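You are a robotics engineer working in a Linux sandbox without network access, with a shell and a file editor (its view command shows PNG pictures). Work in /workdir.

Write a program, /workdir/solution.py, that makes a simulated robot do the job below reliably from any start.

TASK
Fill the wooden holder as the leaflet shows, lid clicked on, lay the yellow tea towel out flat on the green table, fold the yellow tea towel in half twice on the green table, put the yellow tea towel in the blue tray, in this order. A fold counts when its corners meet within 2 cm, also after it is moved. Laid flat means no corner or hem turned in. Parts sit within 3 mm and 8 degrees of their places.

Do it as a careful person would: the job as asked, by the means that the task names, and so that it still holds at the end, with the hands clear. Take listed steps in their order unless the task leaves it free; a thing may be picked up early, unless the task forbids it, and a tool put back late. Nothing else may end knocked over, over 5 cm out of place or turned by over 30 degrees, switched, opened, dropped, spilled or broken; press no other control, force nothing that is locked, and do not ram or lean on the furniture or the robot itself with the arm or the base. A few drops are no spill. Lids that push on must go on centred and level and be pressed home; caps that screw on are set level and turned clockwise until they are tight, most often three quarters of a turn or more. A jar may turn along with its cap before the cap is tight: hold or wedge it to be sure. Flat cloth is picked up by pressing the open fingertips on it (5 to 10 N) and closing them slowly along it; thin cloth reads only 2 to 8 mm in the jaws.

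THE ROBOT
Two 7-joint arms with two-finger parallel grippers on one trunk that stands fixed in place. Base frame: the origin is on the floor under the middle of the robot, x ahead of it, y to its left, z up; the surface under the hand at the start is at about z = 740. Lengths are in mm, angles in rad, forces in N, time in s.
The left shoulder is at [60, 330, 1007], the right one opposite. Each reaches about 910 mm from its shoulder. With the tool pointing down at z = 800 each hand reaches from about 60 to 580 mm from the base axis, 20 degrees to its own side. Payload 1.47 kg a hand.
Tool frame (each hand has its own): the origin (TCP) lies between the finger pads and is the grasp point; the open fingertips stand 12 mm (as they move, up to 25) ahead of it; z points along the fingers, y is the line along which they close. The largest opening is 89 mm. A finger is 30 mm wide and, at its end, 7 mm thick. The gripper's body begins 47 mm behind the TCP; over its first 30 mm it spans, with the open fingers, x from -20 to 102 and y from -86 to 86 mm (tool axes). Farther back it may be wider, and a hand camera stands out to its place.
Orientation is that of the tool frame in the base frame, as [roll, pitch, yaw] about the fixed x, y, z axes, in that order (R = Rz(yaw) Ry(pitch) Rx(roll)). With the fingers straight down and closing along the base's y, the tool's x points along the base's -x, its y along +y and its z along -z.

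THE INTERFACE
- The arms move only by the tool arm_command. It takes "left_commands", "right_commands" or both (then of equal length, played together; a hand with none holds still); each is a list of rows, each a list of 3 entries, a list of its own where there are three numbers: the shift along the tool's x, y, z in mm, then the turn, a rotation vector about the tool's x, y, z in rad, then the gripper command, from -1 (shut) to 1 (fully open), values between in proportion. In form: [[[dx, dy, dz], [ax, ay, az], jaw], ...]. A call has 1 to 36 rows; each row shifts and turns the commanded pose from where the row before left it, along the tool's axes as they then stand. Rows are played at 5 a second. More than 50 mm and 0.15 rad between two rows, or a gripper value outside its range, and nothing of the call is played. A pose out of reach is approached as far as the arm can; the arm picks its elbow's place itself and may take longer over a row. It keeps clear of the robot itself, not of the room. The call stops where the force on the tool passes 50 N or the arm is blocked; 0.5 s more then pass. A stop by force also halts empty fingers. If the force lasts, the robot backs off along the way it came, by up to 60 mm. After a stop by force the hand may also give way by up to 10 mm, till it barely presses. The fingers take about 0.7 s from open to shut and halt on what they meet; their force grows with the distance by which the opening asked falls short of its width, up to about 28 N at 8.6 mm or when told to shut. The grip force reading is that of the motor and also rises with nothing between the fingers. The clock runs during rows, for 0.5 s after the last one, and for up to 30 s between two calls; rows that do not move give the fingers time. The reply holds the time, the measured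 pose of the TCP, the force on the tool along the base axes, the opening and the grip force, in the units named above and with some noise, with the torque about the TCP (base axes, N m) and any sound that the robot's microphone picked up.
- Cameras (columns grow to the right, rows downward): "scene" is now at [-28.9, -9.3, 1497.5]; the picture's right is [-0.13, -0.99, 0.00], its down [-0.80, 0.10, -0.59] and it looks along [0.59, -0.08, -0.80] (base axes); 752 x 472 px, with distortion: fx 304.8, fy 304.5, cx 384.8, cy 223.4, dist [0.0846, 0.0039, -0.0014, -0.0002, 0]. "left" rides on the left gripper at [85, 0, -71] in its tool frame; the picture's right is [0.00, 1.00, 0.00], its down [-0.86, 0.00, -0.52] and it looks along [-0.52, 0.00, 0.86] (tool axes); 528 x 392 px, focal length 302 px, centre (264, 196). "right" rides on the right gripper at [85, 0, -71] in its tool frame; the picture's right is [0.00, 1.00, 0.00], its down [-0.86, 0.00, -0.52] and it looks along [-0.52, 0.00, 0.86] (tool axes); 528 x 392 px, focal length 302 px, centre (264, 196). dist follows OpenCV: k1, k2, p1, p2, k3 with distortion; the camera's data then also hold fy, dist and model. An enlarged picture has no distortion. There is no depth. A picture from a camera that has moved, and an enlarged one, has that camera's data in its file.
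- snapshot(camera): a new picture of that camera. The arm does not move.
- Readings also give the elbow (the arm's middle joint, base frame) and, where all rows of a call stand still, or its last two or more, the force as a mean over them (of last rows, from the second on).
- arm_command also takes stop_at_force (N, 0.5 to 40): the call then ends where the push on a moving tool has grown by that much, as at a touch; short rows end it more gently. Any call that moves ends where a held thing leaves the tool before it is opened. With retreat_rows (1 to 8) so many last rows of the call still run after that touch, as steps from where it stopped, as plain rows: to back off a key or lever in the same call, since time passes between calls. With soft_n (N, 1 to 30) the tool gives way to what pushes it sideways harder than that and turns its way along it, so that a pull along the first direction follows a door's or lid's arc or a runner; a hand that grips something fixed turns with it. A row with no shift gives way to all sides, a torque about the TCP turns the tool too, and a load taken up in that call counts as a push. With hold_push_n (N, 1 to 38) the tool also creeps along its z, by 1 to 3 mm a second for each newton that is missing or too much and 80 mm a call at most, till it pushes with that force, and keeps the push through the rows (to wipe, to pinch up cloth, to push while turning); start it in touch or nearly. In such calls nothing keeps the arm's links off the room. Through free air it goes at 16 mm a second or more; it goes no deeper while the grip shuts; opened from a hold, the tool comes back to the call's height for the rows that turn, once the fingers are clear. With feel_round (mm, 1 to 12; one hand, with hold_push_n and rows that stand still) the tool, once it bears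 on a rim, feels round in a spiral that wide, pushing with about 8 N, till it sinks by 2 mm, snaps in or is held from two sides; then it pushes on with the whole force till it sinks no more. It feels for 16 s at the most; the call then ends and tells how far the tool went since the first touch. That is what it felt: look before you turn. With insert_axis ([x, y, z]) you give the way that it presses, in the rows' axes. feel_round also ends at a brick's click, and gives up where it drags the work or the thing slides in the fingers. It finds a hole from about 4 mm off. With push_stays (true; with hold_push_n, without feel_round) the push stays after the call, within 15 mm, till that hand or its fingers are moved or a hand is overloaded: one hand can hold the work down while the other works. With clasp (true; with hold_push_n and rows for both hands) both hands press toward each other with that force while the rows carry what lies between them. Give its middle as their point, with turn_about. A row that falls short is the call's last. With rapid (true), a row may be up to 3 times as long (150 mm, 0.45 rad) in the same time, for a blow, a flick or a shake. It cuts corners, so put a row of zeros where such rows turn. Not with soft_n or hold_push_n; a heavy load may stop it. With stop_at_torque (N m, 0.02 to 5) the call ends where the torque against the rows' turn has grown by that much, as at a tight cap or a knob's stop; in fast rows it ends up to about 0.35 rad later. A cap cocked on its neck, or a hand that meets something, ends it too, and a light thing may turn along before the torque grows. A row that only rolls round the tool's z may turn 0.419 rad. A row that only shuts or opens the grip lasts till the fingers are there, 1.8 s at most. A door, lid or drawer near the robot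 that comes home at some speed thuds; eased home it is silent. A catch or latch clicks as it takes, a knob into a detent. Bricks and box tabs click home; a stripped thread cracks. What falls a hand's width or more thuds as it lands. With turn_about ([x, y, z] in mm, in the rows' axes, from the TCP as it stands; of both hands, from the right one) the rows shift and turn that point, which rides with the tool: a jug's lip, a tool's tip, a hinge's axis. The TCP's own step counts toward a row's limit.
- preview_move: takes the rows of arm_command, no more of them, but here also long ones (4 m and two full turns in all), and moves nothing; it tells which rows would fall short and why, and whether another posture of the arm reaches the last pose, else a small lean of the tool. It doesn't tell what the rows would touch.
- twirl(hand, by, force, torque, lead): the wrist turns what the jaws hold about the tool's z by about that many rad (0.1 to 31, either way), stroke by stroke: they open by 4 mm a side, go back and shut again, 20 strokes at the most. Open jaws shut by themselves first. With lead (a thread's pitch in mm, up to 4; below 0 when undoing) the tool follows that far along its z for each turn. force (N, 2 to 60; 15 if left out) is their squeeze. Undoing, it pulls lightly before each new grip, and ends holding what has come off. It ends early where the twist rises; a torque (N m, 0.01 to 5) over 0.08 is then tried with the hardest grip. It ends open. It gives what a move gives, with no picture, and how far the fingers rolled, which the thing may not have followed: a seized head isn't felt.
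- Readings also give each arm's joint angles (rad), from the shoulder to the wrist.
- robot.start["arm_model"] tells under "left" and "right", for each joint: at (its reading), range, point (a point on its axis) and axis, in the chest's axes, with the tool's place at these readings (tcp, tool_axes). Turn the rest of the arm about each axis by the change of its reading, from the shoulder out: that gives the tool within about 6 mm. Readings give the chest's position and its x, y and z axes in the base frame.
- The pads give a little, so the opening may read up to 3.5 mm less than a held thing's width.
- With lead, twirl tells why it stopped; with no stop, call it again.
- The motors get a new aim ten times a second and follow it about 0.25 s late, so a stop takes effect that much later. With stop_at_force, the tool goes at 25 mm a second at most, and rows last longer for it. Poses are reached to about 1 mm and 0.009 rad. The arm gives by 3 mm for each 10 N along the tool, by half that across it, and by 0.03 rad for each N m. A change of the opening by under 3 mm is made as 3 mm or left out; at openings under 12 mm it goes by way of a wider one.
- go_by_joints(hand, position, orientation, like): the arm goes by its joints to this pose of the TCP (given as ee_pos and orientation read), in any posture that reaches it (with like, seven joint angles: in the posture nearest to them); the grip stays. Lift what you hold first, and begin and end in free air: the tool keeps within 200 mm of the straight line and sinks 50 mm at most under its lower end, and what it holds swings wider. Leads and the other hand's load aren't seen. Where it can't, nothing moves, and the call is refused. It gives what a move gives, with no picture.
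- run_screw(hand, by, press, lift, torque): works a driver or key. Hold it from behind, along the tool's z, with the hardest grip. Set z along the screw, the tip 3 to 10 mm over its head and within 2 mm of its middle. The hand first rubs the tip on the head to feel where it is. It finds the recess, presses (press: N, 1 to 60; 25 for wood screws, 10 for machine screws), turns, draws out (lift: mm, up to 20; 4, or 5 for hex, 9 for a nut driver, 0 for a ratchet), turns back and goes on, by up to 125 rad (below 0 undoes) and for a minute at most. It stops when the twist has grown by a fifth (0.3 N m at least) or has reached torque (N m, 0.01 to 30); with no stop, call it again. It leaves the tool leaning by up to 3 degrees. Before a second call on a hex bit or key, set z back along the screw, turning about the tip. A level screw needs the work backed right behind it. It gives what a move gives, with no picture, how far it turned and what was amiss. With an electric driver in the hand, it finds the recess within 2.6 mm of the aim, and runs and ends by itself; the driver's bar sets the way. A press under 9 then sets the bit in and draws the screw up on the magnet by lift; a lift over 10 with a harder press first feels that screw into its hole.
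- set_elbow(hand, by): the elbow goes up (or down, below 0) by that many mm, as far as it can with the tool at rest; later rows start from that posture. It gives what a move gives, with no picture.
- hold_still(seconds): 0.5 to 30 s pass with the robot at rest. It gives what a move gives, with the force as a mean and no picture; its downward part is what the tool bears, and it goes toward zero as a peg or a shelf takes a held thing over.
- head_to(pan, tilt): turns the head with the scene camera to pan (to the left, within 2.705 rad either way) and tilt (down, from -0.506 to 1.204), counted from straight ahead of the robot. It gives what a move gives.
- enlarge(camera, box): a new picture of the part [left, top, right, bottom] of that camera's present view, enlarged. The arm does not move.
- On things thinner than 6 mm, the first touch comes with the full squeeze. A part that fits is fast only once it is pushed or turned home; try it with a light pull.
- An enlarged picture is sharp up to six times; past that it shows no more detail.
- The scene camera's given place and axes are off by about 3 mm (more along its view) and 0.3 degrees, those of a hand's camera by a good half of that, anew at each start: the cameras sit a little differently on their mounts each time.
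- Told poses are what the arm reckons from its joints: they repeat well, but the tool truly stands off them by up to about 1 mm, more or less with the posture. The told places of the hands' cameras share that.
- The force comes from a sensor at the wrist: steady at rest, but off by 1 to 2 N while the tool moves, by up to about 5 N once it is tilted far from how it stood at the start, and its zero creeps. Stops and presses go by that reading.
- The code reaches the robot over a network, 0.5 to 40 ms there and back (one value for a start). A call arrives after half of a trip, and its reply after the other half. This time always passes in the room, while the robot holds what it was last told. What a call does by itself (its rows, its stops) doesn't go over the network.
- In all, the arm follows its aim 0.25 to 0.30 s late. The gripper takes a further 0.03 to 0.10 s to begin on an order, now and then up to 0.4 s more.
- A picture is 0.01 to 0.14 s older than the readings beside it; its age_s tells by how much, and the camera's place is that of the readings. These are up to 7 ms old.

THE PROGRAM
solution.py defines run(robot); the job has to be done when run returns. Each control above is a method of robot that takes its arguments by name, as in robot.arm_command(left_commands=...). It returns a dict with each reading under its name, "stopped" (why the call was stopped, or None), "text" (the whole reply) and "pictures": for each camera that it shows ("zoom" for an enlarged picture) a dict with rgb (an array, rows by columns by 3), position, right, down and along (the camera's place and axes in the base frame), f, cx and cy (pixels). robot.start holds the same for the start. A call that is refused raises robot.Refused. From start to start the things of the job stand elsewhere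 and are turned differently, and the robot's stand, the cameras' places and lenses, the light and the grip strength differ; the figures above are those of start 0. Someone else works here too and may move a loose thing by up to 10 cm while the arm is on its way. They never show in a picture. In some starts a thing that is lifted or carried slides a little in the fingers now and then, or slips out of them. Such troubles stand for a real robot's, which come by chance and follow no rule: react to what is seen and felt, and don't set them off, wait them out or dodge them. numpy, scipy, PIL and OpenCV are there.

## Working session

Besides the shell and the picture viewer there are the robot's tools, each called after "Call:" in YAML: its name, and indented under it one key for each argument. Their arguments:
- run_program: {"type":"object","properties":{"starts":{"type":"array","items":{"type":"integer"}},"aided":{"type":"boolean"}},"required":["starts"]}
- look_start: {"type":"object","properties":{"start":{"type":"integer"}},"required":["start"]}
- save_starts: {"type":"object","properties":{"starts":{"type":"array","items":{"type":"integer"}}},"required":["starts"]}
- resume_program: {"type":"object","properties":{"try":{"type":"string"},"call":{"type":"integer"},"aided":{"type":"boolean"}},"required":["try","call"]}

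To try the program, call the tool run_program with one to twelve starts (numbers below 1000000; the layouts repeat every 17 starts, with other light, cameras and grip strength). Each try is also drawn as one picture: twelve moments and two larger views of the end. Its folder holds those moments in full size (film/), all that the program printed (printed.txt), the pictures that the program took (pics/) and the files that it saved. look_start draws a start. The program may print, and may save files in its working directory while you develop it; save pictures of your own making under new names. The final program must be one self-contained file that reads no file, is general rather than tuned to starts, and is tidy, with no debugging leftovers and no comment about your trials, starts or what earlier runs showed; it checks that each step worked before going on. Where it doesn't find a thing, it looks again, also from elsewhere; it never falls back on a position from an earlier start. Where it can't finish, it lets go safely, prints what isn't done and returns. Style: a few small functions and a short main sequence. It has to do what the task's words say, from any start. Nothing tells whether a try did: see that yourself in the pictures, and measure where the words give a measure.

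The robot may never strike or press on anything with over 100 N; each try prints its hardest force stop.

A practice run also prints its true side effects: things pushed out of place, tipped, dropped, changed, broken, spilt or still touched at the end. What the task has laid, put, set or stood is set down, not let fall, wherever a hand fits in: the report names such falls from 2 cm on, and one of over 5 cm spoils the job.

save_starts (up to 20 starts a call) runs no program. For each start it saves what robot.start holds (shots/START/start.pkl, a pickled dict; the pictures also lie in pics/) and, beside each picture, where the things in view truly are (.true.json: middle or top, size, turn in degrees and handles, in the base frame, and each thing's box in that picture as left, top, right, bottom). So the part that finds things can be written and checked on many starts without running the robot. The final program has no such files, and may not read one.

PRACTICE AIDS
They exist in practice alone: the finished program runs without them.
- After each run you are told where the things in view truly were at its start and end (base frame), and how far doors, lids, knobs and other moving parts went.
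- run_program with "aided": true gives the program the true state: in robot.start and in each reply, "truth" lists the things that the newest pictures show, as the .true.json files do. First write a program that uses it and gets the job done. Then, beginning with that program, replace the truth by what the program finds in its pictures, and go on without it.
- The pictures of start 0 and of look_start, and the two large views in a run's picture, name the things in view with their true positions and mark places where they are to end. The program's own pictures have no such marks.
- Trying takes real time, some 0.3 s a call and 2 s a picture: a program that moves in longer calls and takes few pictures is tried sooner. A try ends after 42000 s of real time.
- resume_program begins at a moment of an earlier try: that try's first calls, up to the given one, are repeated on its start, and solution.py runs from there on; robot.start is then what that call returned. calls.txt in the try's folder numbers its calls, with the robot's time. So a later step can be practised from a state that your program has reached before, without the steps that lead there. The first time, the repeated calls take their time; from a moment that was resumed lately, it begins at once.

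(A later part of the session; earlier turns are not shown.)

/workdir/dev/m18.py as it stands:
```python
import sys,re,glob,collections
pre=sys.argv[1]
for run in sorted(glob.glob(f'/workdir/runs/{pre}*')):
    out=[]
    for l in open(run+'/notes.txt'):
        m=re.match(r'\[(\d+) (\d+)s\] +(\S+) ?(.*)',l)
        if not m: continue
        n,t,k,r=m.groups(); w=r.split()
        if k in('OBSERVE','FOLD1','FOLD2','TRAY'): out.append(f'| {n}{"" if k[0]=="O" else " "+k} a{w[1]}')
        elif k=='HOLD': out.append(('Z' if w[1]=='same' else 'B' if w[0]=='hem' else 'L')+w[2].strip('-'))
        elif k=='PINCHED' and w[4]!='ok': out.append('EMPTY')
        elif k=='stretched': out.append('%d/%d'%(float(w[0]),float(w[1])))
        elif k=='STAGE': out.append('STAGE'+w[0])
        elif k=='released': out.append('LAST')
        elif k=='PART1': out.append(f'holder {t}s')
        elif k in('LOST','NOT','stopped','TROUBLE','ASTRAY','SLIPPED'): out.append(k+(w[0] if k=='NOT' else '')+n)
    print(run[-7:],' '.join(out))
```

Call:
run_program:
  starts: [85,86,87,88,89,91,92,93,94,97,98,100]
  aided: true

```text
start 85: the program ran to its end; ended at 1036 s after 564 calls; force stops 0; side effects: none; picture: runs/039_start85/film.png
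truly, at the start (base frame, mm): wooden holder middle [677.0, 350.0, 769.0], turned 92.0 degrees; large pastry ring middle [560.0, 301.0, 748.0], turned 103.0 degrees; medium pastry ring middle [438.0, 254.0, 748.0], turned -90.0 degrees; small pastry ring middle [553.0, 500.0, 748.0], turned -46.0 degrees; tiny pastry ring middle [488.0, 334.0, 748.0], turned 146.0 degrees; round cake stamp middle [470.0, 419.0, 765.0], turned -35.0 degrees; square cake stamp middle [625.0, 127.0, 765.0], turned 79.0 degrees; triangular cake stamp middle [478.0, 477.0, 765.0], turned 80.0 degrees; oblong cake stamp middle [435.0, 347.0, 765.0], turned 64.0 degrees; dye pot middle [578.0, 381.0, 755.0], turned -71.0 degrees; dye pot lid middle [553.0, 166.0, 746.0], turned 74.0 degrees; yellow tea towel middle [661.0, -109.0, 762.0], its own corners [[556.0, -128.0, 741.0], [653.0, -205.0, 741.0], [801.0, -85.0, 741.0], [674.0, 2.0, 766.0]], 20% lying open; green table top [715.0, -50.0, 740.0], turned -90.0 degrees; tray top [600.0, -458.0, 744.0], turned -82.0 degrees; blue tray middle [600.0, -458.0, 752.0], turned -82.0 degrees
truly, at the end (base frame, mm): wooden holder middle [674.0, 352.0, 769.0], turned 90.0 degrees; large pastry ring middle [675.0, 275.0, 766.0], turned 100.0 degrees; medium pastry ring middle [675.0, 275.0, 776.0], turned -85.0 degrees; small pastry ring middle [674.0, 274.0, 786.0], turned -62.0 degrees; tiny pastry ring middle [675.0, 275.0, 796.0], turned 140.0 degrees; round cake stamp middle [699.0, 335.0, 775.0], turned -48.0 degrees; square cake stamp middle [649.0, 334.0, 775.0], turned 91.0 degrees; triangular cake stamp middle [697.0, 387.0, 775.0], turned 87.0 degrees; oblong cake stamp middle [649.0, 387.0, 775.0], turned 90.0 degrees; dye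 pot middle [673.0, 439.0, 765.0], turned -76.0 degrees; dye pot lid middle [673.0, 439.0, 781.0], turned 92.0 degrees; yellow tea towel middle [599.0, -427.0, 755.0], its own corners [[686.0, -336.0, 747.0], [659.0, -334.0, 769.0], [649.0, -330.0, 780.0], [679.0, -332.0, 748.0]], 19% lying open; green table top [715.0, -50.0, 740.0], turned -90.0 degrees; tray top [600.0, -458.0, 744.0], turned -82.0 degrees; blue tray middle [600.0, -458.0, 752.0], turned -82.0 degrees

start 86: the program ran to its end; ended at 1162 s after 550 calls; force stops 0; side effects: none; picture: runs/039_start86/film.png
truly, at the start (base frame, mm): wooden holder middle [656.0, 262.0, 769.0], turned -85.0 degrees; large pastry ring middle [509.0, 341.0, 748.0], turned -175.0 degrees; medium pastry ring middle [394.0, 537.0, 748.0], turned 17.0 degrees; small pastry ring middle [486.0, 130.0, 748.0], turned 95.0 degrees; tiny pastry ring middle [547.0, 470.0, 748.0], turned 55.0 degrees; round cake stamp middle [461.0, 425.0, 765.0], turned 66.0 degrees; square cake stamp middle [559.0, 185.0, 765.0], turned 27.0 degrees; triangular cake stamp middle [427.0, 334.0, 765.0], turned -67.0 degrees; oblong cake stamp middle [418.0, 231.0, 765.0], turned 119.0 degrees; dye pot middle [356.0, 446.0, 755.0], turned 173.0 degrees; dye pot lid middle [505.0, 551.0, 746.0], turned 38.0 degrees; yellow tea towel middle [574.0, -36.0, 758.0], its own corners [[475.0, -41.0, 741.0], [525.0, -146.0, 755.0], [757.0, 0.0, 741.0], [674.0, 132.0, 743.0]], 32% lying open; tray top [617.0, -296.0, 744.0], turned -106.0 degrees; blue tray middle [617.0, -296.0, 752.0], turned -106.0 degrees
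truly, at the end (base frame, mm): wooden holder middle [656.0, 262.0, 769.0], turned -85.0 degrees; large pastry ring middle [648.0, 340.0, 766.0], turned -175.0 degrees; medium pastry ring middle [648.0, 340.0, 776.0], turned -13.0 degrees; small pastry ring middle [649.0, 339.0, 786.0], turned 122.0 degrees; tiny pastry ring middle [648.0, 340.0, 796.0], turned 38.0 degrees; round cake stamp middle [629.0, 278.0, 775.0], turned 59.0 degrees; square cake stamp middle [679.0, 281.0, 775.0], turned 5.0 degrees; triangular cake stamp middle [637.0, 226.0, 775.0], turned -85.0 degrees; oblong cake stamp middle [684.0, 231.0, 775.0], turned 95.0 degrees; dye pot middle [663.0, 175.0, 765.0], turned 156.0 degrees; dye pot lid middle [663.0, 175.0, 781.0], turned 17.0 degrees; yellow tea towel middle [540.0, -9.0, 742.0], its own corners [[752.0, -185.0, 741.0], [773.0, 129.0, 743.0], [325.0, 163.0, 741.0], [306.0, -151.0, 745.0]], 98% lying open; green table top [665.0, 0.0, 740.0], turned -90.0 degrees; tray top [617.0, -296.0, 744.0], turned -106.0 degrees
the towel does not lie flat

start 87: the program ran to its end; ended at 1228 s after 587 calls; force stops 0; side effects: none; picture: runs/039_start87/film.png
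truly, at the start (base frame, mm): wooden holder middle [687.0, 314.0, 769.0], turned -99.0 degrees; large pastry ring middle [475.0, 295.0, 748.0], turned 10.0 degrees; medium pastry ring middle [542.0, 523.0, 748.0], turned 18.0 degrees; small pastry ring middle [546.0, 115.0, 748.0], turned -160.0 degrees; tiny pastry ring middle [547.0, 214.0, 748.0], turned 79.0 degrees; round cake stamp middle [638.0, 472.0, 765.0], turned 109.0 degrees; square cake stamp middle [575.0, 409.0, 765.0], turned -58.0 degrees; triangular cake stamp middle [462.0, 562.0, 765.0], turned -26.0 degrees; oblong cake stamp middle [518.0, 374.0, 765.0], turned -89.0 degrees; dye pot middle [405.0, 73.0, 755.0], turned 179.0 degrees; dye pot lid middle [450.0, 388.0, 746.0], turned -165.0 degrees; yellow tea towel middle [530.0, -25.0, 760.0], its own corners [[450.0, -92.0, 741.0], [601.0, -119.0, 745.0], [663.0, 38.0, 741.0], [505.0, 100.0, 741.0]], 25% lying open; green table top [715.0, 0.0, 740.0], turned -90.0 degrees; tray top [595.0, -363.0, 744.0], turned -114.0 degrees; blue tray middle [595.0, -363.0, 752.0], turned -114.0 degrees
truly, at the end (base frame, mm): wooden holder middle [686.0, 314.0, 769.0], turned -99.0 degrees; large pastry ring middle [698.0, 392.0, 766.0], turned 19.0 degrees; medium pastry ring middle [698.0, 391.0, 776.0], turned 0.0 degrees; small pastry ring middle [699.0, 391.0, 786.0], turned 121.0 degrees; tiny pastry ring middle [698.0, 392.0, 796.0], turned 100.0 degrees; round cake stamp middle [664.0, 336.0, 775.0], turned 81.0 degrees; square cake stamp middle [714.0, 328.0, 775.0], turned -99.0 degrees; triangular cake stamp middle [660.0, 284.0, 775.0], turned -99.0 degrees; oblong cake stamp middle [706.0, 276.0, 775.0], turned -99.0 degrees;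 dye pot middle [672.0, 228.0, 765.0], turned -155.0 degrees; dye pot lid middle [672.0, 228.0, 781.0], turned 178.0 degrees; yellow tea towel middle [596.0, -76.0, 742.0], its own corners [[807.0, 102.0, 741.0], [836.0, -215.0, 741.0], [411.0, -257.0, 741.0], [353.0, 50.0, 743.0]], 96% lying open; green table top [715.0, 0.0, 740.0], turned -90.0 degrees; tray top [595.0, -363.0, 744.0], turned -114.0 degrees
the towel does not lie flat

start 88: the program ran to its end; ended at 909 s after 472 calls; force stops 0; side effects: none; picture: runs/039_start88/film.png
truly, at the start (base frame, mm): wooden holder middle [616.0, 383.0, 769.0], turned -87.0 degrees; large pastry ring middle [535.0, 178.0, 748.0], turned 67.0 degrees; medium pastry ring middle [455.0, 448.0, 748.0], turned 98.0 degrees; small pastry ring middle [446.0, 348.0, 748.0], turned -110.0 degrees; tiny pastry ring middle [418.0, 45.0, 748.0], turned -39.0 degrees; round cake stamp middle [366.0, 176.0, 765.0], turned 137.0 degrees; square cake stamp middle [359.0, 238.0, 765.0], turned -94.0 degrees; triangular cake stamp middle [361.0, 501.0, 765.0], turned 8.0 degrees; oblong cake stamp middle [356.0, 353.0, 765.0], turned 80.0 degrees; dye pot middle [342.0, 431.0, 755.0], turned -58.0 degrees; dye pot lid middle [287.0, 270.0, 746.0], turned -104.0 degrees; yellow tea towel middle [490.0, -31.0, 759.0], its own corners [[401.0, -83.0, 741.0], [493.0, -152.0, 749.0], [631.0, 34.0, 741.0], [475.0, 99.0, 741.0]], 27% lying open; green table top [615.0, -50.0, 740.0], turned -90.0 degrees; tray top [488.0, -502.0, 744.0], turned -84.0 degrees
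truly, at the end (base frame, mm): wooden holder middle [616.0, 383.0, 769.0], turned -87.0 degrees; large pastry ring middle [612.0, 462.0, 766.0], turned 98.0 degrees; medium pastry ring middle [611.0, 462.0, 776.0], turned 94.0 degrees; small pastry ring middle [612.0, 462.0, 786.0], turned -99.0 degrees; tiny pastry ring middle [611.0, 461.0, 796.0], turned 8.0 degrees; round cake stamp middle [590.0, 400.0, 775.0], turned 168.0 degrees; square cake stamp middle [640.0, 403.0, 775.0], turned -88.0 degrees; triangular cake stamp middle [589.0, 352.0, 775.0], turned 33.0 degrees; oblong cake stamp middle [643.0, 351.0, 775.0], turned 92.0 degrees; dye pot middle [619.0, 296.0, 765.0], turned -75.0 degrees; dye pot lid middle [619.0, 296.0, 781.0], turned -87.0 degrees; yellow tea towel middle [490.0, -477.0, 755.0], its own corners [[564.0, -394.0, 755.0], [564.0, -383.0, 745.0], [561.0, -385.0, 748.0], [564.0, -386.0, 749.0]], 18% lying open; green table top [615.0, -50.0, 740.0], turned -90.0 degrees; tray top [488.0, -502.0, 744.0], turned -84.0 degrees; blue tray middle [488.0, -502.0, 752.0], turned -84.0 degrees

start 89: the program ran to its end; ended at 1198 s after 576 calls; force stops 0; side effects: none; picture: runs/039_start89/film.png
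truly, at the start (base frame, mm): wooden holder middle [765.0, 327.0, 769.0], turned -93.0 degrees; large pastry ring middle [594.0, 322.0, 748.0], turned -74.0 degrees; medium pastry ring middle [524.0, 179.0, 748.0], turned -94.0 degrees; small pastry ring middle [561.0, 510.0, 748.0], turned 23.0 degrees; tiny pastry ring middle [485.0, 248.0, 748.0], turned 26.0 degrees; round cake stamp middle [583.0, 433.0, 765.0], turned 172.0 degrees; square cake stamp middle [667.0, 309.0, 765.0], turned -38.0 degrees; triangular cake stamp middle [490.0, 520.0, 765.0], turned 100.0 degrees; oblong cake stamp middle [728.0, 510.0, 765.0], turned -168.0 degrees; dye pot middle [591.0, 163.0, 755.0], turned 86.0 degrees; dye pot lid middle [473.0, 441.0, 746.0], turned 11.0 degrees; yellow tea towel middle [622.0, -20.0, 759.0], its own corners [[523.0, -49.0, 741.0], [606.0, -118.0, 741.0], [767.0, 27.0, 741.0], [594.0, 87.0, 741.0]], 26% lying open; green table top [765.0, 0.0, 740.0], turned -90.0 degrees; tray top [620.0, -292.0, 744.0], turned -108.0 degrees; blue tray middle [620.0, -292.0, 752.0], turned -108.0 degrees
truly, at the end (base frame, mm): wooden holder middle [765.0, 327.0, 769.0], turned -92.0 degrees; large pastry ring middle [768.0, 406.0, 766.0], turned -73.0 degrees; medium pastry ring middle [768.0, 405.0, 776.0], turned -71.0 degrees; small pastry ring middle [768.0, 406.0, 786.0], turned 10.0 degrees; tiny pastry ring middle [768.0, 405.0, 796.0], turned 42.0 degrees; round cake stamp middle [740.0, 346.0, 775.0], turned 158.0 degrees; square cake stamp middle [791.0, 344.0, 775.0], turned -3.0 degrees; triangular cake stamp middle [735.0, 299.0, 775.0], turned 27.0 degrees; oblong cake stamp middle [788.0, 292.0, 775.0], turned 87.0 degrees; dye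 pot middle [760.0, 240.0, 765.0], turned 101.0 degrees; dye pot lid middle [760.0, 240.0, 781.0], turned -6.0 degrees; yellow tea towel middle [662.0, -54.0, 748.0], its own corners [[542.0, -151.0, 755.0], [785.0, -162.0, 744.0], [688.0, 154.0, 741.0], [522.0, 90.0, 743.0]], 62% lying open; green table top [765.0, 0.0, 740.0], turned -90.0 degrees; tray top [620.0, -292.0, 744.0], turned -108.0 degrees
the towel does not lie flat

start 91: the program ran to its end; ended at 809 s after 470 calls; force stops 0; side effects: none; picture: runs/039_start91/film.png
truly, at the start (base frame, mm): wooden holder middle [591.0, 251.0, 769.0], turned 79.0 degrees; large pastry ring middle [430.0, 303.0, 748.0], turned -78.0 degrees; medium pastry ring middle [523.0, 474.0, 748.0], turned -172.0 degrees; small pastry ring middle [358.0, 222.0, 748.0], turned -178.0 degrees; tiny pastry ring middle [348.0, 100.0, 748.0], turned 161.0 degrees; round cake stamp middle [417.0, 371.0, 765.0], turned -101.0 degrees; square cake stamp middle [365.0, 152.0, 765.0], turned -107.0 degrees; triangular cake stamp middle [339.0, 298.0, 765.0], turned -110.0 degrees; oblong cake stamp middle [417.0, 153.0, 765.0], turned -70.0 degrees; dye pot middle [321.0, 424.0, 755.0], turned -70.0 degrees; dye pot lid middle [290.0, 217.0, 746.0], turned 85.0 degrees; yellow tea towel middle [443.0, -94.0, 760.0], its own corners [[332.0, -105.0, 741.0], [401.0, -201.0, 741.0], [599.0, -102.0, 741.0], [473.0, 30.0, 741.0]], 29% lying open; green table top [615.0, -50.0, 740.0], turned -90.0 degrees; tray top [600.0, -350.0, 744.0], turned -115.0 degrees
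truly, at the end (base frame, mm): wooden holder middle [591.0, 251.0, 769.0], turned 79.0 degrees; large pastry ring middle [576.0, 175.0, 766.0], turned -62.0 degrees; medium pastry ring middle [576.0, 174.0, 776.0], turned 154.0 degrees; small pastry ring middle [577.0, 175.0, 786.0], turned -175.0 degrees; tiny pastry ring middle [577.0, 175.0, 796.0], turned -135.0 degrees; round cake stamp middle [612.0, 228.0, 775.0], turned -118.0 degrees; square cake stamp middle [563.0, 238.0, 775.0], turned -101.0 degrees; triangular cake stamp middle [626.0, 276.0, 775.0], turned -161.0 degrees; oblong cake stamp middle [573.0, 289.0, 775.0], turned -101.0 degrees; dye pot middle [606.0, 337.0, 765.0], turned -103.0 degrees; dye pot lid middle [606.0, 337.0, 781.0], turned 100.0 degrees; yellow tea towel middle [544.0, -55.0, 742.0], its own corners [[743.0, -246.0, 741.0], [783.0, 64.0, 741.0], [342.0, 135.0, 741.0], [303.0, -181.0, 741.0]], 98% lying open; green table top [615.0, -50.0, 740.0], turned -90.0 degrees; tray top [602.0, -349.0, 744.0], turned -114.0 degrees
the towel is not folded and in the tray

start 92: the program ran to its end; ended at 689 s after 399 calls; force stops 0; side effects: none; picture: runs/039_start92/film.png
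truly, at the start (base frame, mm): wooden holder middle [655.0, 288.0, 769.0], turned -87.0 degrees; large pastry ring middle [518.0, 339.0, 748.0], turned -12.0 degrees; medium pastry ring middle [620.0, 485.0, 748.0], turned -125.0 degrees; small pastry ring middle [537.0, 260.0, 748.0], turned 1.0 degrees; tiny pastry ring middle [466.0, 83.0, 748.0], turned -48.0 degrees; round cake stamp middle [461.0, 535.0, 765.0], turned 40.0 degrees; square cake stamp middle [398.0, 301.0, 765.0], turned 178.0 degrees; triangular cake stamp middle [429.0, 451.0, 765.0], turned 13.0 degrees; oblong cake stamp middle [399.0, 366.0, 765.0], turned 42.0 degrees; dye pot middle [366.0, 153.0, 755.0], turned 34.0 degrees; dye pot lid middle [506.0, 171.0, 746.0], turned -120.0 degrees; yellow tea towel middle [587.0, -55.0, 759.0], its own corners [[486.0, -65.0, 741.0], [556.0, -154.0, 770.0], [728.0, -47.0, 741.0], [652.0, 78.0, 741.0]], 26% lying open; green table top [665.0, 0.0, 740.0], turned -90.0 degrees; tray top [534.0, -361.0, 744.0], turned -99.0 degrees
truly, at the end (base frame, mm): wooden holder middle [655.0, 288.0, 769.0], turned -87.0 degrees; large pastry ring middle [651.0, 366.0, 766.0], turned -10.0 degrees; medium pastry ring middle [652.0, 367.0, 776.0], turned -137.0 degrees; small pastry ring middle [651.0, 367.0, 786.0], turned 13.0 degrees; tiny pastry ring middle [651.0, 367.0, 796.0], turned -12.0 degrees; round cake stamp middle [629.0, 305.0, 775.0], turned 17.0 degrees; square cake stamp middle [679.0, 307.0, 775.0], turned -177.0 degrees; triangular cake stamp middle [628.0, 256.0, 775.0], turned 34.0 degrees; oblong cake stamp middle [682.0, 256.0, 775.0], turned 93.0 degrees; dye pot middle [660.0, 201.0, 765.0], turned 67.0 degrees; dye pot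 lid middle [660.0, 201.0, 781.0], turned -98.0 degrees; yellow tea towel middle [543.0, -341.0, 756.0], its own corners [[455.0, -263.0, 746.0], [449.0, -267.0, 747.0], [448.0, -270.0, 752.0], [457.0, -266.0, 745.0]], 19% lying open; green table top [665.0, 0.0, 740.0], turned -90.0 degrees; tray top [534.0, -361.0, 744.0], turned -99.0 degrees; blue tray middle [534.0, -361.0, 752.0], turned -99.0 degrees

start 93: the program ran to its end; ended at 123 s after 106 calls; force stops 0; side effects: none; picture: runs/039_start93/film.png
truly, at the start (base frame, mm): wooden holder middle [565.0, 370.0, 769.0], turned -90.0 degrees; large pastry ring middle [379.0, 270.0, 748.0], turned 50.0 degrees; medium pastry ring middle [356.0, 401.0, 748.0], turned -91.0 degrees; small pastry ring middle [365.0, 555.0, 748.0], turned -169.0 degrees; tiny pastry ring middle [476.0, 176.0, 748.0], turned 175.0 degrees; round cake stamp middle [469.0, 481.0, 765.0], turned 125.0 degrees; square cake stamp middle [653.0, 382.0, 765.0], turned 33.0 degrees; triangular cake stamp middle [412.0, 473.0, 765.0], turned 47.0 degrees; oblong cake stamp middle [474.0, 260.0, 765.0], turned 93.0 degrees; dye pot middle [347.0, 135.0, 755.0], turned 138.0 degrees; dye pot lid middle [292.0, 378.0, 746.0], turned -77.0 degrees; yellow tea towel middle [497.0, 26.0, 760.0], its own corners [[402.0, -21.0, 741.0], [492.0, -75.0, 741.0], [636.0, 60.0, 741.0], [470.0, 130.0, 741.0]], 26% lying open; green table top [615.0, 0.0, 740.0], turned -90.0 degrees; tray top [496.0, -304.0, 744.0], turned -82.0 degrees; blue tray middle [496.0, -304.0, 752.0], turned -82.0 degrees
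truly, at the end (base frame, mm): wooden holder middle [565.0, 370.0, 769.0], turned -90.0 degrees; large pastry ring middle [565.0, 448.0, 766.0], turned 61.0 degrees; medium pastry ring middle [565.0, 447.0, 776.0], turned -90.0 degrees; small pastry ring middle [564.0, 448.0, 786.0], turned 168.0 degrees; tiny pastry ring middle [476.0, 176.0, 748.0], turned 175.0 degrees; round cake stamp middle [469.0, 481.0, 765.0], turned 125.0 degrees; square cake stamp middle [653.0, 382.0, 765.0], turned 33.0 degrees; triangular cake stamp middle [412.0, 473.0, 765.0], turned 47.0 degrees; oblong cake stamp middle [474.0, 260.0, 765.0], turned 93.0 degrees; dye pot middle [347.0, 135.0, 755.0], turned 138.0 degrees; dye pot lid middle [292.0, 378.0, 746.0], turned -77.0 degrees; yellow tea towel middle [497.0, 26.0, 760.0], its own corners [[402.0, -21.0, 741.0], [492.0, -75.0, 741.0], [636.0, 60.0, 741.0], [470.0, 130.0, 741.0]], 26% lying open; green table top [615.0, 0.0, 740.0], turned -90.0 degrees; tray top [496.0, -304.0, 744.0], turned -82.0 degrees; holder leaflet middle [818.0, 354.0, 873.0], turned -83.0 degrees; blue tray middle [496.0, -304.0, 752.0], turned -82.0 degrees
the tiny ring is nowhere to be seen

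start 94: the program ran to its end; ended at 1207 s after 580 calls; force stops 0; side effects: none; picture: runs/039_start94/film.png
truly, at the start (base frame, mm): wooden holder middle [761.0, 284.0, 769.0], turned -91.0 degrees; large pastry ring middle [627.0, 208.0, 748.0], turned -57.0 degrees; medium pastry ring middle [519.0, 405.0, 748.0], turned 91.0 degrees; small pastry ring middle [566.0, 86.0, 748.0], turned 103.0 degrees; tiny pastry ring middle [548.0, 252.0, 748.0], turned 161.0 degrees; round cake stamp middle [507.0, 479.0, 765.0], turned -123.0 degrees; square cake stamp middle [448.0, 356.0, 765.0], turned 57.0 degrees; triangular cake stamp middle [667.0, 336.0, 765.0], turned -136.0 degrees; oblong cake stamp middle [586.0, 393.0, 765.0], turned 99.0 degrees; dye pot middle [662.0, 474.0, 755.0], turned -25.0 degrees; dye pot lid middle [487.0, 265.0, 746.0], turned -109.0 degrees; yellow tea towel middle [717.0, -80.0, 760.0], its own corners [[635.0, -123.0, 741.0], [722.0, -200.0, 752.0], [864.0, -25.0, 741.0], [720.0, 72.0, 741.0]], 28% lying open; green table top [765.0, -50.0, 740.0], turned -90.0 degrees; tray top [605.0, -466.0, 744.0], turned -91.0 degrees
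truly, at the end (base frame, mm): wooden holder middle [761.0, 284.0, 769.0], turned -91.0 degrees; large pastry ring middle [762.0, 362.0, 766.0], turned -43.0 degrees; medium pastry ring middle [762.0, 362.0, 776.0], turned 83.0 degrees; small pastry ring middle [762.0, 362.0, 786.0], turned 130.0 degrees; tiny pastry ring middle [763.0, 362.0, 796.0], turned 172.0 degrees; round cake stamp middle [737.0, 303.0, 775.0], turned -144.0 degrees; square cake stamp middle [786.0, 301.0, 775.0], turned 89.0 degrees; triangular cake stamp middle [739.0, 251.0, 775.0], turned -91.0 degrees; oblong cake stamp middle [785.0, 250.0, 775.0], turned 88.0 degrees; dye pot middle [758.0, 197.0, 765.0], turned -37.0 degrees; dye pot lid middle [758.0, 197.0, 781.0], turned -103.0 degrees; yellow tea towel middle [731.0, 2.0, 748.0], its own corners [[766.0, -139.0, 771.0], [689.0, -8.0, 758.0], [632.0, 139.0, 747.0], [509.0, -7.0, 741.0]], 51% lying open; green table top [765.0, -50.0, 740.0], turned -90.0 degrees; tray top [605.0, -466.0, 744.0], turned -91.0 degrees; blue tray middle [605.0, -466.0, 752.0], turned -91.0 degrees
the towel does not lie flat

start 97: the program ran to its end; ended at 1217 s after 633 calls; force stops 1, the hardest at 51 N; side effects: none; picture: runs/039_start97/film.png
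truly, at the start (base frame, mm): wooden holder middle [622.0, 407.0, 769.0], turned -92.0 degrees; large pastry ring middle [601.0, 165.0, 748.0], turned -37.0 degrees; medium pastry ring middle [486.0, 443.0, 748.0], turned 132.0 degrees; small pastry ring middle [409.0, 252.0, 748.0], turned 3.0 degrees; tiny pastry ring middle [369.0, 382.0, 748.0], turned 63.0 degrees; round cake stamp middle [550.0, 249.0, 765.0], turned -3.0 degrees; square cake stamp middle [477.0, 322.0, 765.0], turned -129.0 degrees; triangular cake stamp middle [412.0, 483.0, 765.0], turned -152.0 degrees; oblong cake stamp middle [480.0, 149.0, 765.0], turned -132.0 degrees; dye pot middle [407.0, 105.0, 755.0], turned -101.0 degrees; dye pot lid middle [496.0, 236.0, 746.0], turned 88.0 degrees; yellow tea towel middle [550.0, -89.0, 760.0], its own corners [[467.0, -149.0, 741.0], [586.0, -192.0, 764.0], [685.0, -18.0, 747.0], [508.0, 11.0, 741.0]], 23% lying open; green table top [665.0, -50.0, 740.0], turned -90.0 degrees; tray top [630.0, -362.0, 744.0], turned -73.0 degrees
truly, at the end (base frame, mm): wooden holder middle [619.0, 406.0, 769.0], turned -93.0 degrees; large pastry ring middle [623.0, 484.0, 766.0], turned -5.0 degrees; medium pastry ring middle [623.0, 484.0, 776.0], turned 132.0 degrees; small pastry ring middle [623.0, 485.0, 786.0], turned 29.0 degrees; tiny pastry ring middle [624.0, 484.0, 796.0], turned 70.0 degrees; round cake stamp middle [595.0, 425.0, 775.0], turned -11.0 degrees; square cake stamp middle [645.0, 423.0, 775.0], turned -93.0 degrees; triangular cake stamp middle [588.0, 371.0, 775.0], turned 147.0 degrees; oblong cake stamp middle [643.0, 371.0, 775.0], turned -92.0 degrees; dye pot middle [614.0, 319.0, 765.0], turned -71.0 degrees;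 dye pot lid middle [614.0, 319.0, 781.0], turned 97.0 degrees; yellow tea towel middle [632.0, -342.0, 757.0], its own corners [[682.0, -245.0, 758.0], [681.0, -242.0, 746.0], [681.0, -239.0, 749.0], [680.0, -242.0, 755.0]], 18% lying open; green table top [665.0, -50.0, 740.0], turned -90.0 degrees; tray top [630.0, -362.0, 744.0], turned -73.0 degrees

start 98: the program ran to its end; ended at 1195 s after 582 calls; force stops 0; side effects: none; picture: runs/039_start98/film.png
truly, at the start (base frame, mm): wooden holder middle [575.0, 172.0, 769.0], turned -92.0 degrees; large pastry ring middle [336.0, 275.0, 748.0], turned 72.0 degrees; medium pastry ring middle [525.0, 387.0, 748.0], turned -121.0 degrees; small pastry ring middle [417.0, 167.0, 748.0], turned -6.0 degrees; tiny pastry ring middle [307.0, 21.0, 748.0], turned -160.0 degrees; round cake stamp middle [404.0, 232.0, 765.0], turned 107.0 degrees; square cake stamp middle [472.0, 242.0, 765.0], turned 146.0 degrees; triangular cake stamp middle [478.0, 134.0, 765.0], turned 110.0 degrees; oblong cake stamp middle [453.0, 80.0, 765.0], turned -33.0 degrees; dye pot middle [354.0, 393.0, 755.0], turned -160.0 degrees; dye pot lid middle [445.0, 350.0, 746.0], turned 121.0 degrees; yellow tea towel middle [535.0, -128.0, 759.0], its own corners [[452.0, -205.0, 741.0], [564.0, -243.0, 741.0], [671.0, -49.0, 743.0], [504.0, 4.0, 741.0]], 30% lying open; green table top [615.0, -100.0, 740.0], turned -90.0 degrees; tray top [546.0, -438.0, 744.0], turned -91.0 degrees; holder leaflet middle [789.0, 198.0, 873.0], turned -76.0 degrees; blue tray middle [546.0, -438.0, 752.0], turned -91.0 degrees
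truly, at the end (base frame, mm): wooden holder middle [575.0, 172.0, 769.0], turned -92.0 degrees; large pastry ring middle [576.0, 250.0, 766.0], turned 74.0 degrees; medium pastry ring middle [576.0, 251.0, 776.0], turned -136.0 degrees; small pastry ring middle [577.0, 249.0, 786.0], turned 25.0 degrees; tiny pastry ring middle [576.0, 250.0, 796.0], turned -117.0 degrees; round cake stamp middle [550.0, 191.0, 775.0], turned 122.0 degrees; square cake stamp middle [599.0, 189.0, 775.0], turned 178.0 degrees; triangular cake stamp middle [544.0, 136.0, 775.0], turned 148.0 degrees; oblong cake stamp middle [599.0, 138.0, 775.0], turned -92.0 degrees; dye pot middle [572.0, 86.0, 765.0], turned -173.0 degrees; dye pot lid middle [572.0, 86.0, 781.0], turned 116.0 degrees; yellow tea towel middle [537.0, -135.0, 741.0], its own corners [[683.0, -321.0, 745.0], [725.0, -12.0, 745.0], [344.0, 59.0, 741.0], [293.0, -252.0, 741.0]], 93% lying open; green table top [615.0, -100.0, 740.0], turned -90.0 degrees; tray top [546.0, -439.0, 744.0], turned -91.0 degrees; blue tray middle [546.0, -439.0, 752.0], turned -91.0 degrees
the towel does not lie flat

start 100: the program ran to its end; ended at 1345 s after 705 calls; force stops 0; side effects: none; picture: runs/039_start100/film.png
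truly, at the start (base frame, mm): wooden holder middle [713.0, 298.0, 769.0], turned -91.0 degrees; large pastry ring middle [534.0, 19.0, 748.0], turned 66.0 degrees; medium pastry ring middle [472.0, 445.0, 748.0], turned -121.0 degrees; small pastry ring middle [754.0, 126.0, 748.0], turned -61.0 degrees; tiny pastry ring middle [622.0, 387.0, 748.0], turned 37.0 degrees; round cake stamp middle [639.0, 120.0, 765.0], turned 88.0 degrees; square cake stamp middle [488.0, 200.0, 765.0], turned 26.0 degrees; triangular cake stamp middle [587.0, 239.0, 765.0], turned -53.0 degrees; oblong cake stamp middle [620.0, 330.0, 765.0], turned 1.0 degrees; dye pot middle [554.0, 428.0, 755.0], turned -98.0 degrees; dye pot lid middle [503.0, 299.0, 746.0], turned -118.0 degrees; yellow tea towel middle [612.0, -102.0, 760.0], its own corners [[526.0, -167.0, 741.0], [644.0, -207.0, 770.0], [747.0, -32.0, 741.0], [569.0, 29.0, 741.0]], 29% lying open; green table top [765.0, -100.0, 740.0], turned -90.0 degrees; tray top [626.0, -548.0, 744.0], turned -93.0 degrees
truly, at the end (base frame, mm): wooden holder middle [707.0, 298.0, 769.0], turned -87.0 degrees; large pastry ring middle [704.0, 375.0, 766.0], turned 107.0 degrees; medium pastry ring middle [703.0, 375.0, 776.0], turned -131.0 degrees; small pastry ring middle [704.0, 376.0, 786.0], turned -9.0 degrees; tiny pastry ring middle [703.0, 376.0, 796.0], turned 39.0 degrees; round cake stamp middle [681.0, 314.0, 775.0], turned 111.0 degrees; square cake stamp middle [731.0, 317.0, 775.0], turned 3.0 degrees; triangular cake stamp middle [686.0, 264.0, 775.0], turned -87.0 degrees; oblong cake stamp middle [734.0, 266.0, 775.0], turned -87.0 degrees; dye pot middle [710.0, 211.0, 765.0], turned -101.0 degrees; dye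 pot lid middle [710.0, 211.0, 781.0], turned -112.0 degrees; yellow tea towel middle [712.0, -37.0, 743.0], its own corners [[474.0, -161.0, 741.0], [517.0, 151.0, 741.0], [871.0, 98.0, 749.0], [836.0, -213.0, 743.0]], 88% lying open; green table top [765.0, -100.0, 740.0], turned -90.0 degrees; tray top [626.0, -548.0, 744.0], turned -93.0 degrees
the towel does not lie flat
```

```bash
cd /workdir/dev; python3 m18.py 039
```

```text
tart100 SLIPPED34 SLIPPED180 ASTRAY324 holder 394s | 337 a43 L LOST349 | 360 a28 L | 373 a30 L | 387 a30 L 361/170 | 413 a71 Bl 188/230 | 433 a65 Z 244/450 | 453 a118 Zl 229/360 | 473 a99 Bl 161/455 | 493 a123 Zl 192/310 | 513 a90 Zl 262/415 | 533 a141 Blr 259/410 | 552 a134 Blr 259/420 LAST | 583 a144 STAGE0 | 607 FOLD1 a80 | 609 a80 Blr 261/435 | 628 a133 Blr 255/415 LAST | 659 a144 STAGE0 | 683 FOLD1 a79 | 685 a79 Blr 253/420 | 705 a135 TROUBLE705
start85 SLIPPED34 holder 313s | 264 a32 L 335/160 | 290 a64 Bl 191/335 | 310 a58 L 345/235 | 335 a92 Bl 257/255 | 355 a109 Bl 272/265 | 375 a115 Zl 216/425 | 395 a119 Zl 267/285 | 415 a112 Zl 258/435 | 434 a139 Blr 260/435 | 453 a132 Blr 257/430 LAST | 484 a143 STAGE0 | 508 FOLD1 a73 STAGE1 | 540 FOLD2 a40 STAGE2 | 564 TRAY a29
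start86 holder 250s | 209 a46 L 265/255 | 232 a68 L 240/405 | 257 a99 Br 196/450 | 277 a120 Zl 263/330 | 295 a119 Zlr 241/440 | 314 a134 Blr 258/425 | 332 a134 Blr 258/455 LAST | 363 a144 Zl 222/325 | 381 a100 Zlr 240/410 | 400 a138 Blr 259/420 | 419 a135 Blr 254/430 LAST | 450 a144 Zl 219/355 | 470 a108 Zl 232/440 | 489 a136 Blr 250/415 | 507 a133 Blr 252/440 LAST | 538 a144 Zl ASTRAY542 NOTDOWN544 | 550 a144 TROUBLE550
start87 holder 285s | 242 a36 L 391/225 | 265 a86 Bl 214/455 | 285 a135 Blr 262/415 LAST | 316 a136 Bl 267/265 | 335 a106 Zlr 213/465 | 355 a113 Zl 268/340 | 373 a108 Zl EMPTY | 389 a111 Zr 187/415 | 409 a138 Blr 254/430 | 429 a135 Blr 252/410 LAST | 460 a138 Bl 263/265 | 478 a105 Zlr 215/465 | 498 a114 Zl 266/325 | 516 a120 Zlr 252/400 | 536 a140 Blr 259/425 | 556 a135 Blr 264/415 LAST | 587 a139 TROUBLE587
start88 holder 273s | 216 a43 L 306/180 | 242 a58 L 285/300 | 267 a79 Bl 237/230 | 287 a90 Zlr 232/465 | 305 a119 Zl 258/305 | 325 a123 Zlr 224/425 | 343 a141 Blr 261/430 | 361 a138 Blr 255/425 LAST ASTRAY374 stopped374 | 392 a148 STAGE0 | 416 FOLD1 a74 STAGE1 | 448 FOLD2 a39 STAGE2 | 472 TRAY a29
start89 holder 262s | 224 a37 L 328/205 | 248 a80 Br 161/375 | 268 a65 L 335/275 | 292 a98 Bl 238/280 | 311 a114 Zlr 224/450 | 331 a117 Zl 237/265 | 350 a104 Zlr 251/455 | 370 a129 Zl 205/320 | 388 a94 Zl 228/465 | 408 a136 Bl NOTDOWN414 | 420 a136 Bl 223/405 | 440 a134 Blr 253/410 LAST | 471 a147 STAGE0 | 495 FOLD1 a77 | 497 a77 B 257/445 | 517 a134 Zl 231/355 | 537 a98 L 342/245 | 560 a97 Bl EMPTY | 576 a93 TROUBLE576
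start91 holder 260s | 217 a41 L 287/170 | 240 a69 Br 230/335 | 260 a100 L 530/190 | 285 a74 Br 158/395 | 305 a73 Bl 258/295 | 323 a118 Zl 265/415 | 342 a144 STAGE0 NOTDOWN352 | 358 a143 STAGE0 NOTDOWN368 | 374 a143 STAGE0 NOTDOWN384 | 390 a143 STAGE0 NOTDOWN400 | 406 a143 STAGE0 NOTDOWN416 | 422 a143 STAGE0 NOTDOWN432 | 438 a143 STAGE0 NOTDOWN448 | 454 a143 STAGE0 NOTDOWN464 | 470 a143 TROUBLE470
start92 holder 256s | 216 a40 L 287/310 | 241 a79 Bl 171/330 | 261 a83 Zlr 220/415 | 281 a128 Zl 264/275 | 299 a114 Zlr 237/420 | 319 a144 STAGE0 | 343 FOLD1 a73 STAGE1 | 375 FOLD2 a39 STAGE2 | 399 TRAY a27
start93 TROUBLE106
start94 ASTRAY200 holder 257s | 213 a43 L 476/235 | 237 a92 L 230/295 | 263 a80 Br EMPTY | 279 a81 Br 218/310 | 299 a95 Br 186/330 | 319 a85 L 209/420 | 345 a109 Bl 226/425 | 365 a114 Bl 229/430 | 385 a115 Zl 193/345 | 405 a95 Zlr 250/405 | 425 a143 Blr 258/410 | 445 a137 Blr 256/420 LAST | 476 a138 L EMPTY | 497 a112 B NOTDOWN503 | 509 a112 L 301/235 | 534 a72 L EMPTY | 555 a71 L 225/295 | 580 a78 TROUBLE580
start97 holder 313s | 276 a36 L 257/105 | 302 a52 Bl 212/270 | 320 a94 Z 196/420 | 340 a111 Zl EMPTY ASTRAY351 | 356 a109 Bl 258/250 | 374 a89 Zlr 160/465 | 394 a93 Zl 265/290 | 412 a122 Zlr EMPTY | 428 a124 B 261/265 | 448 a101 Zlr 231/465 | 466 a119 Zl 262/335 | 484 a122 Zlr 246/395 | 503 a140 Blr 247/415 | 522 a136 Blr 257/415 LAST | 553 a145 STAGE0 | 577 FOLD1 a74 STAGE1 | 609 FOLD2 a37 STAGE2 | 633 TRAY a28
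start98 holder 256s | 216 a44 L 270/250 | 241 a75 Bl 221/320 | 261 a96 Zl 244/450 | 279 a129 Zl 258/275 | 299 a113 Zlr 237/435 | 317 a141 Blr 257/430 | 336 a137 Blr 260/430 LAST ASTRAY349 stopped349 | 367 a146 Blr 261/400 | 385 a135 Blr 252/425 LAST ASTRAY398 stopped398 | 416 a147 Blr 256/425 | 434 a137 Blr 260/415 LAST ASTRAY447 stopped447 | 465 a144 Blr 260/410 | 483 a135 Blr 256/430 LAST ASTRAY496 stopped496 | 514 a146 Blr 254/425 | 532 a136 Blr 263/410 LAST ASTRAY545 stopped545 | 563 a146 Blr 256/410 | 582 a136 TROUBLE582
```

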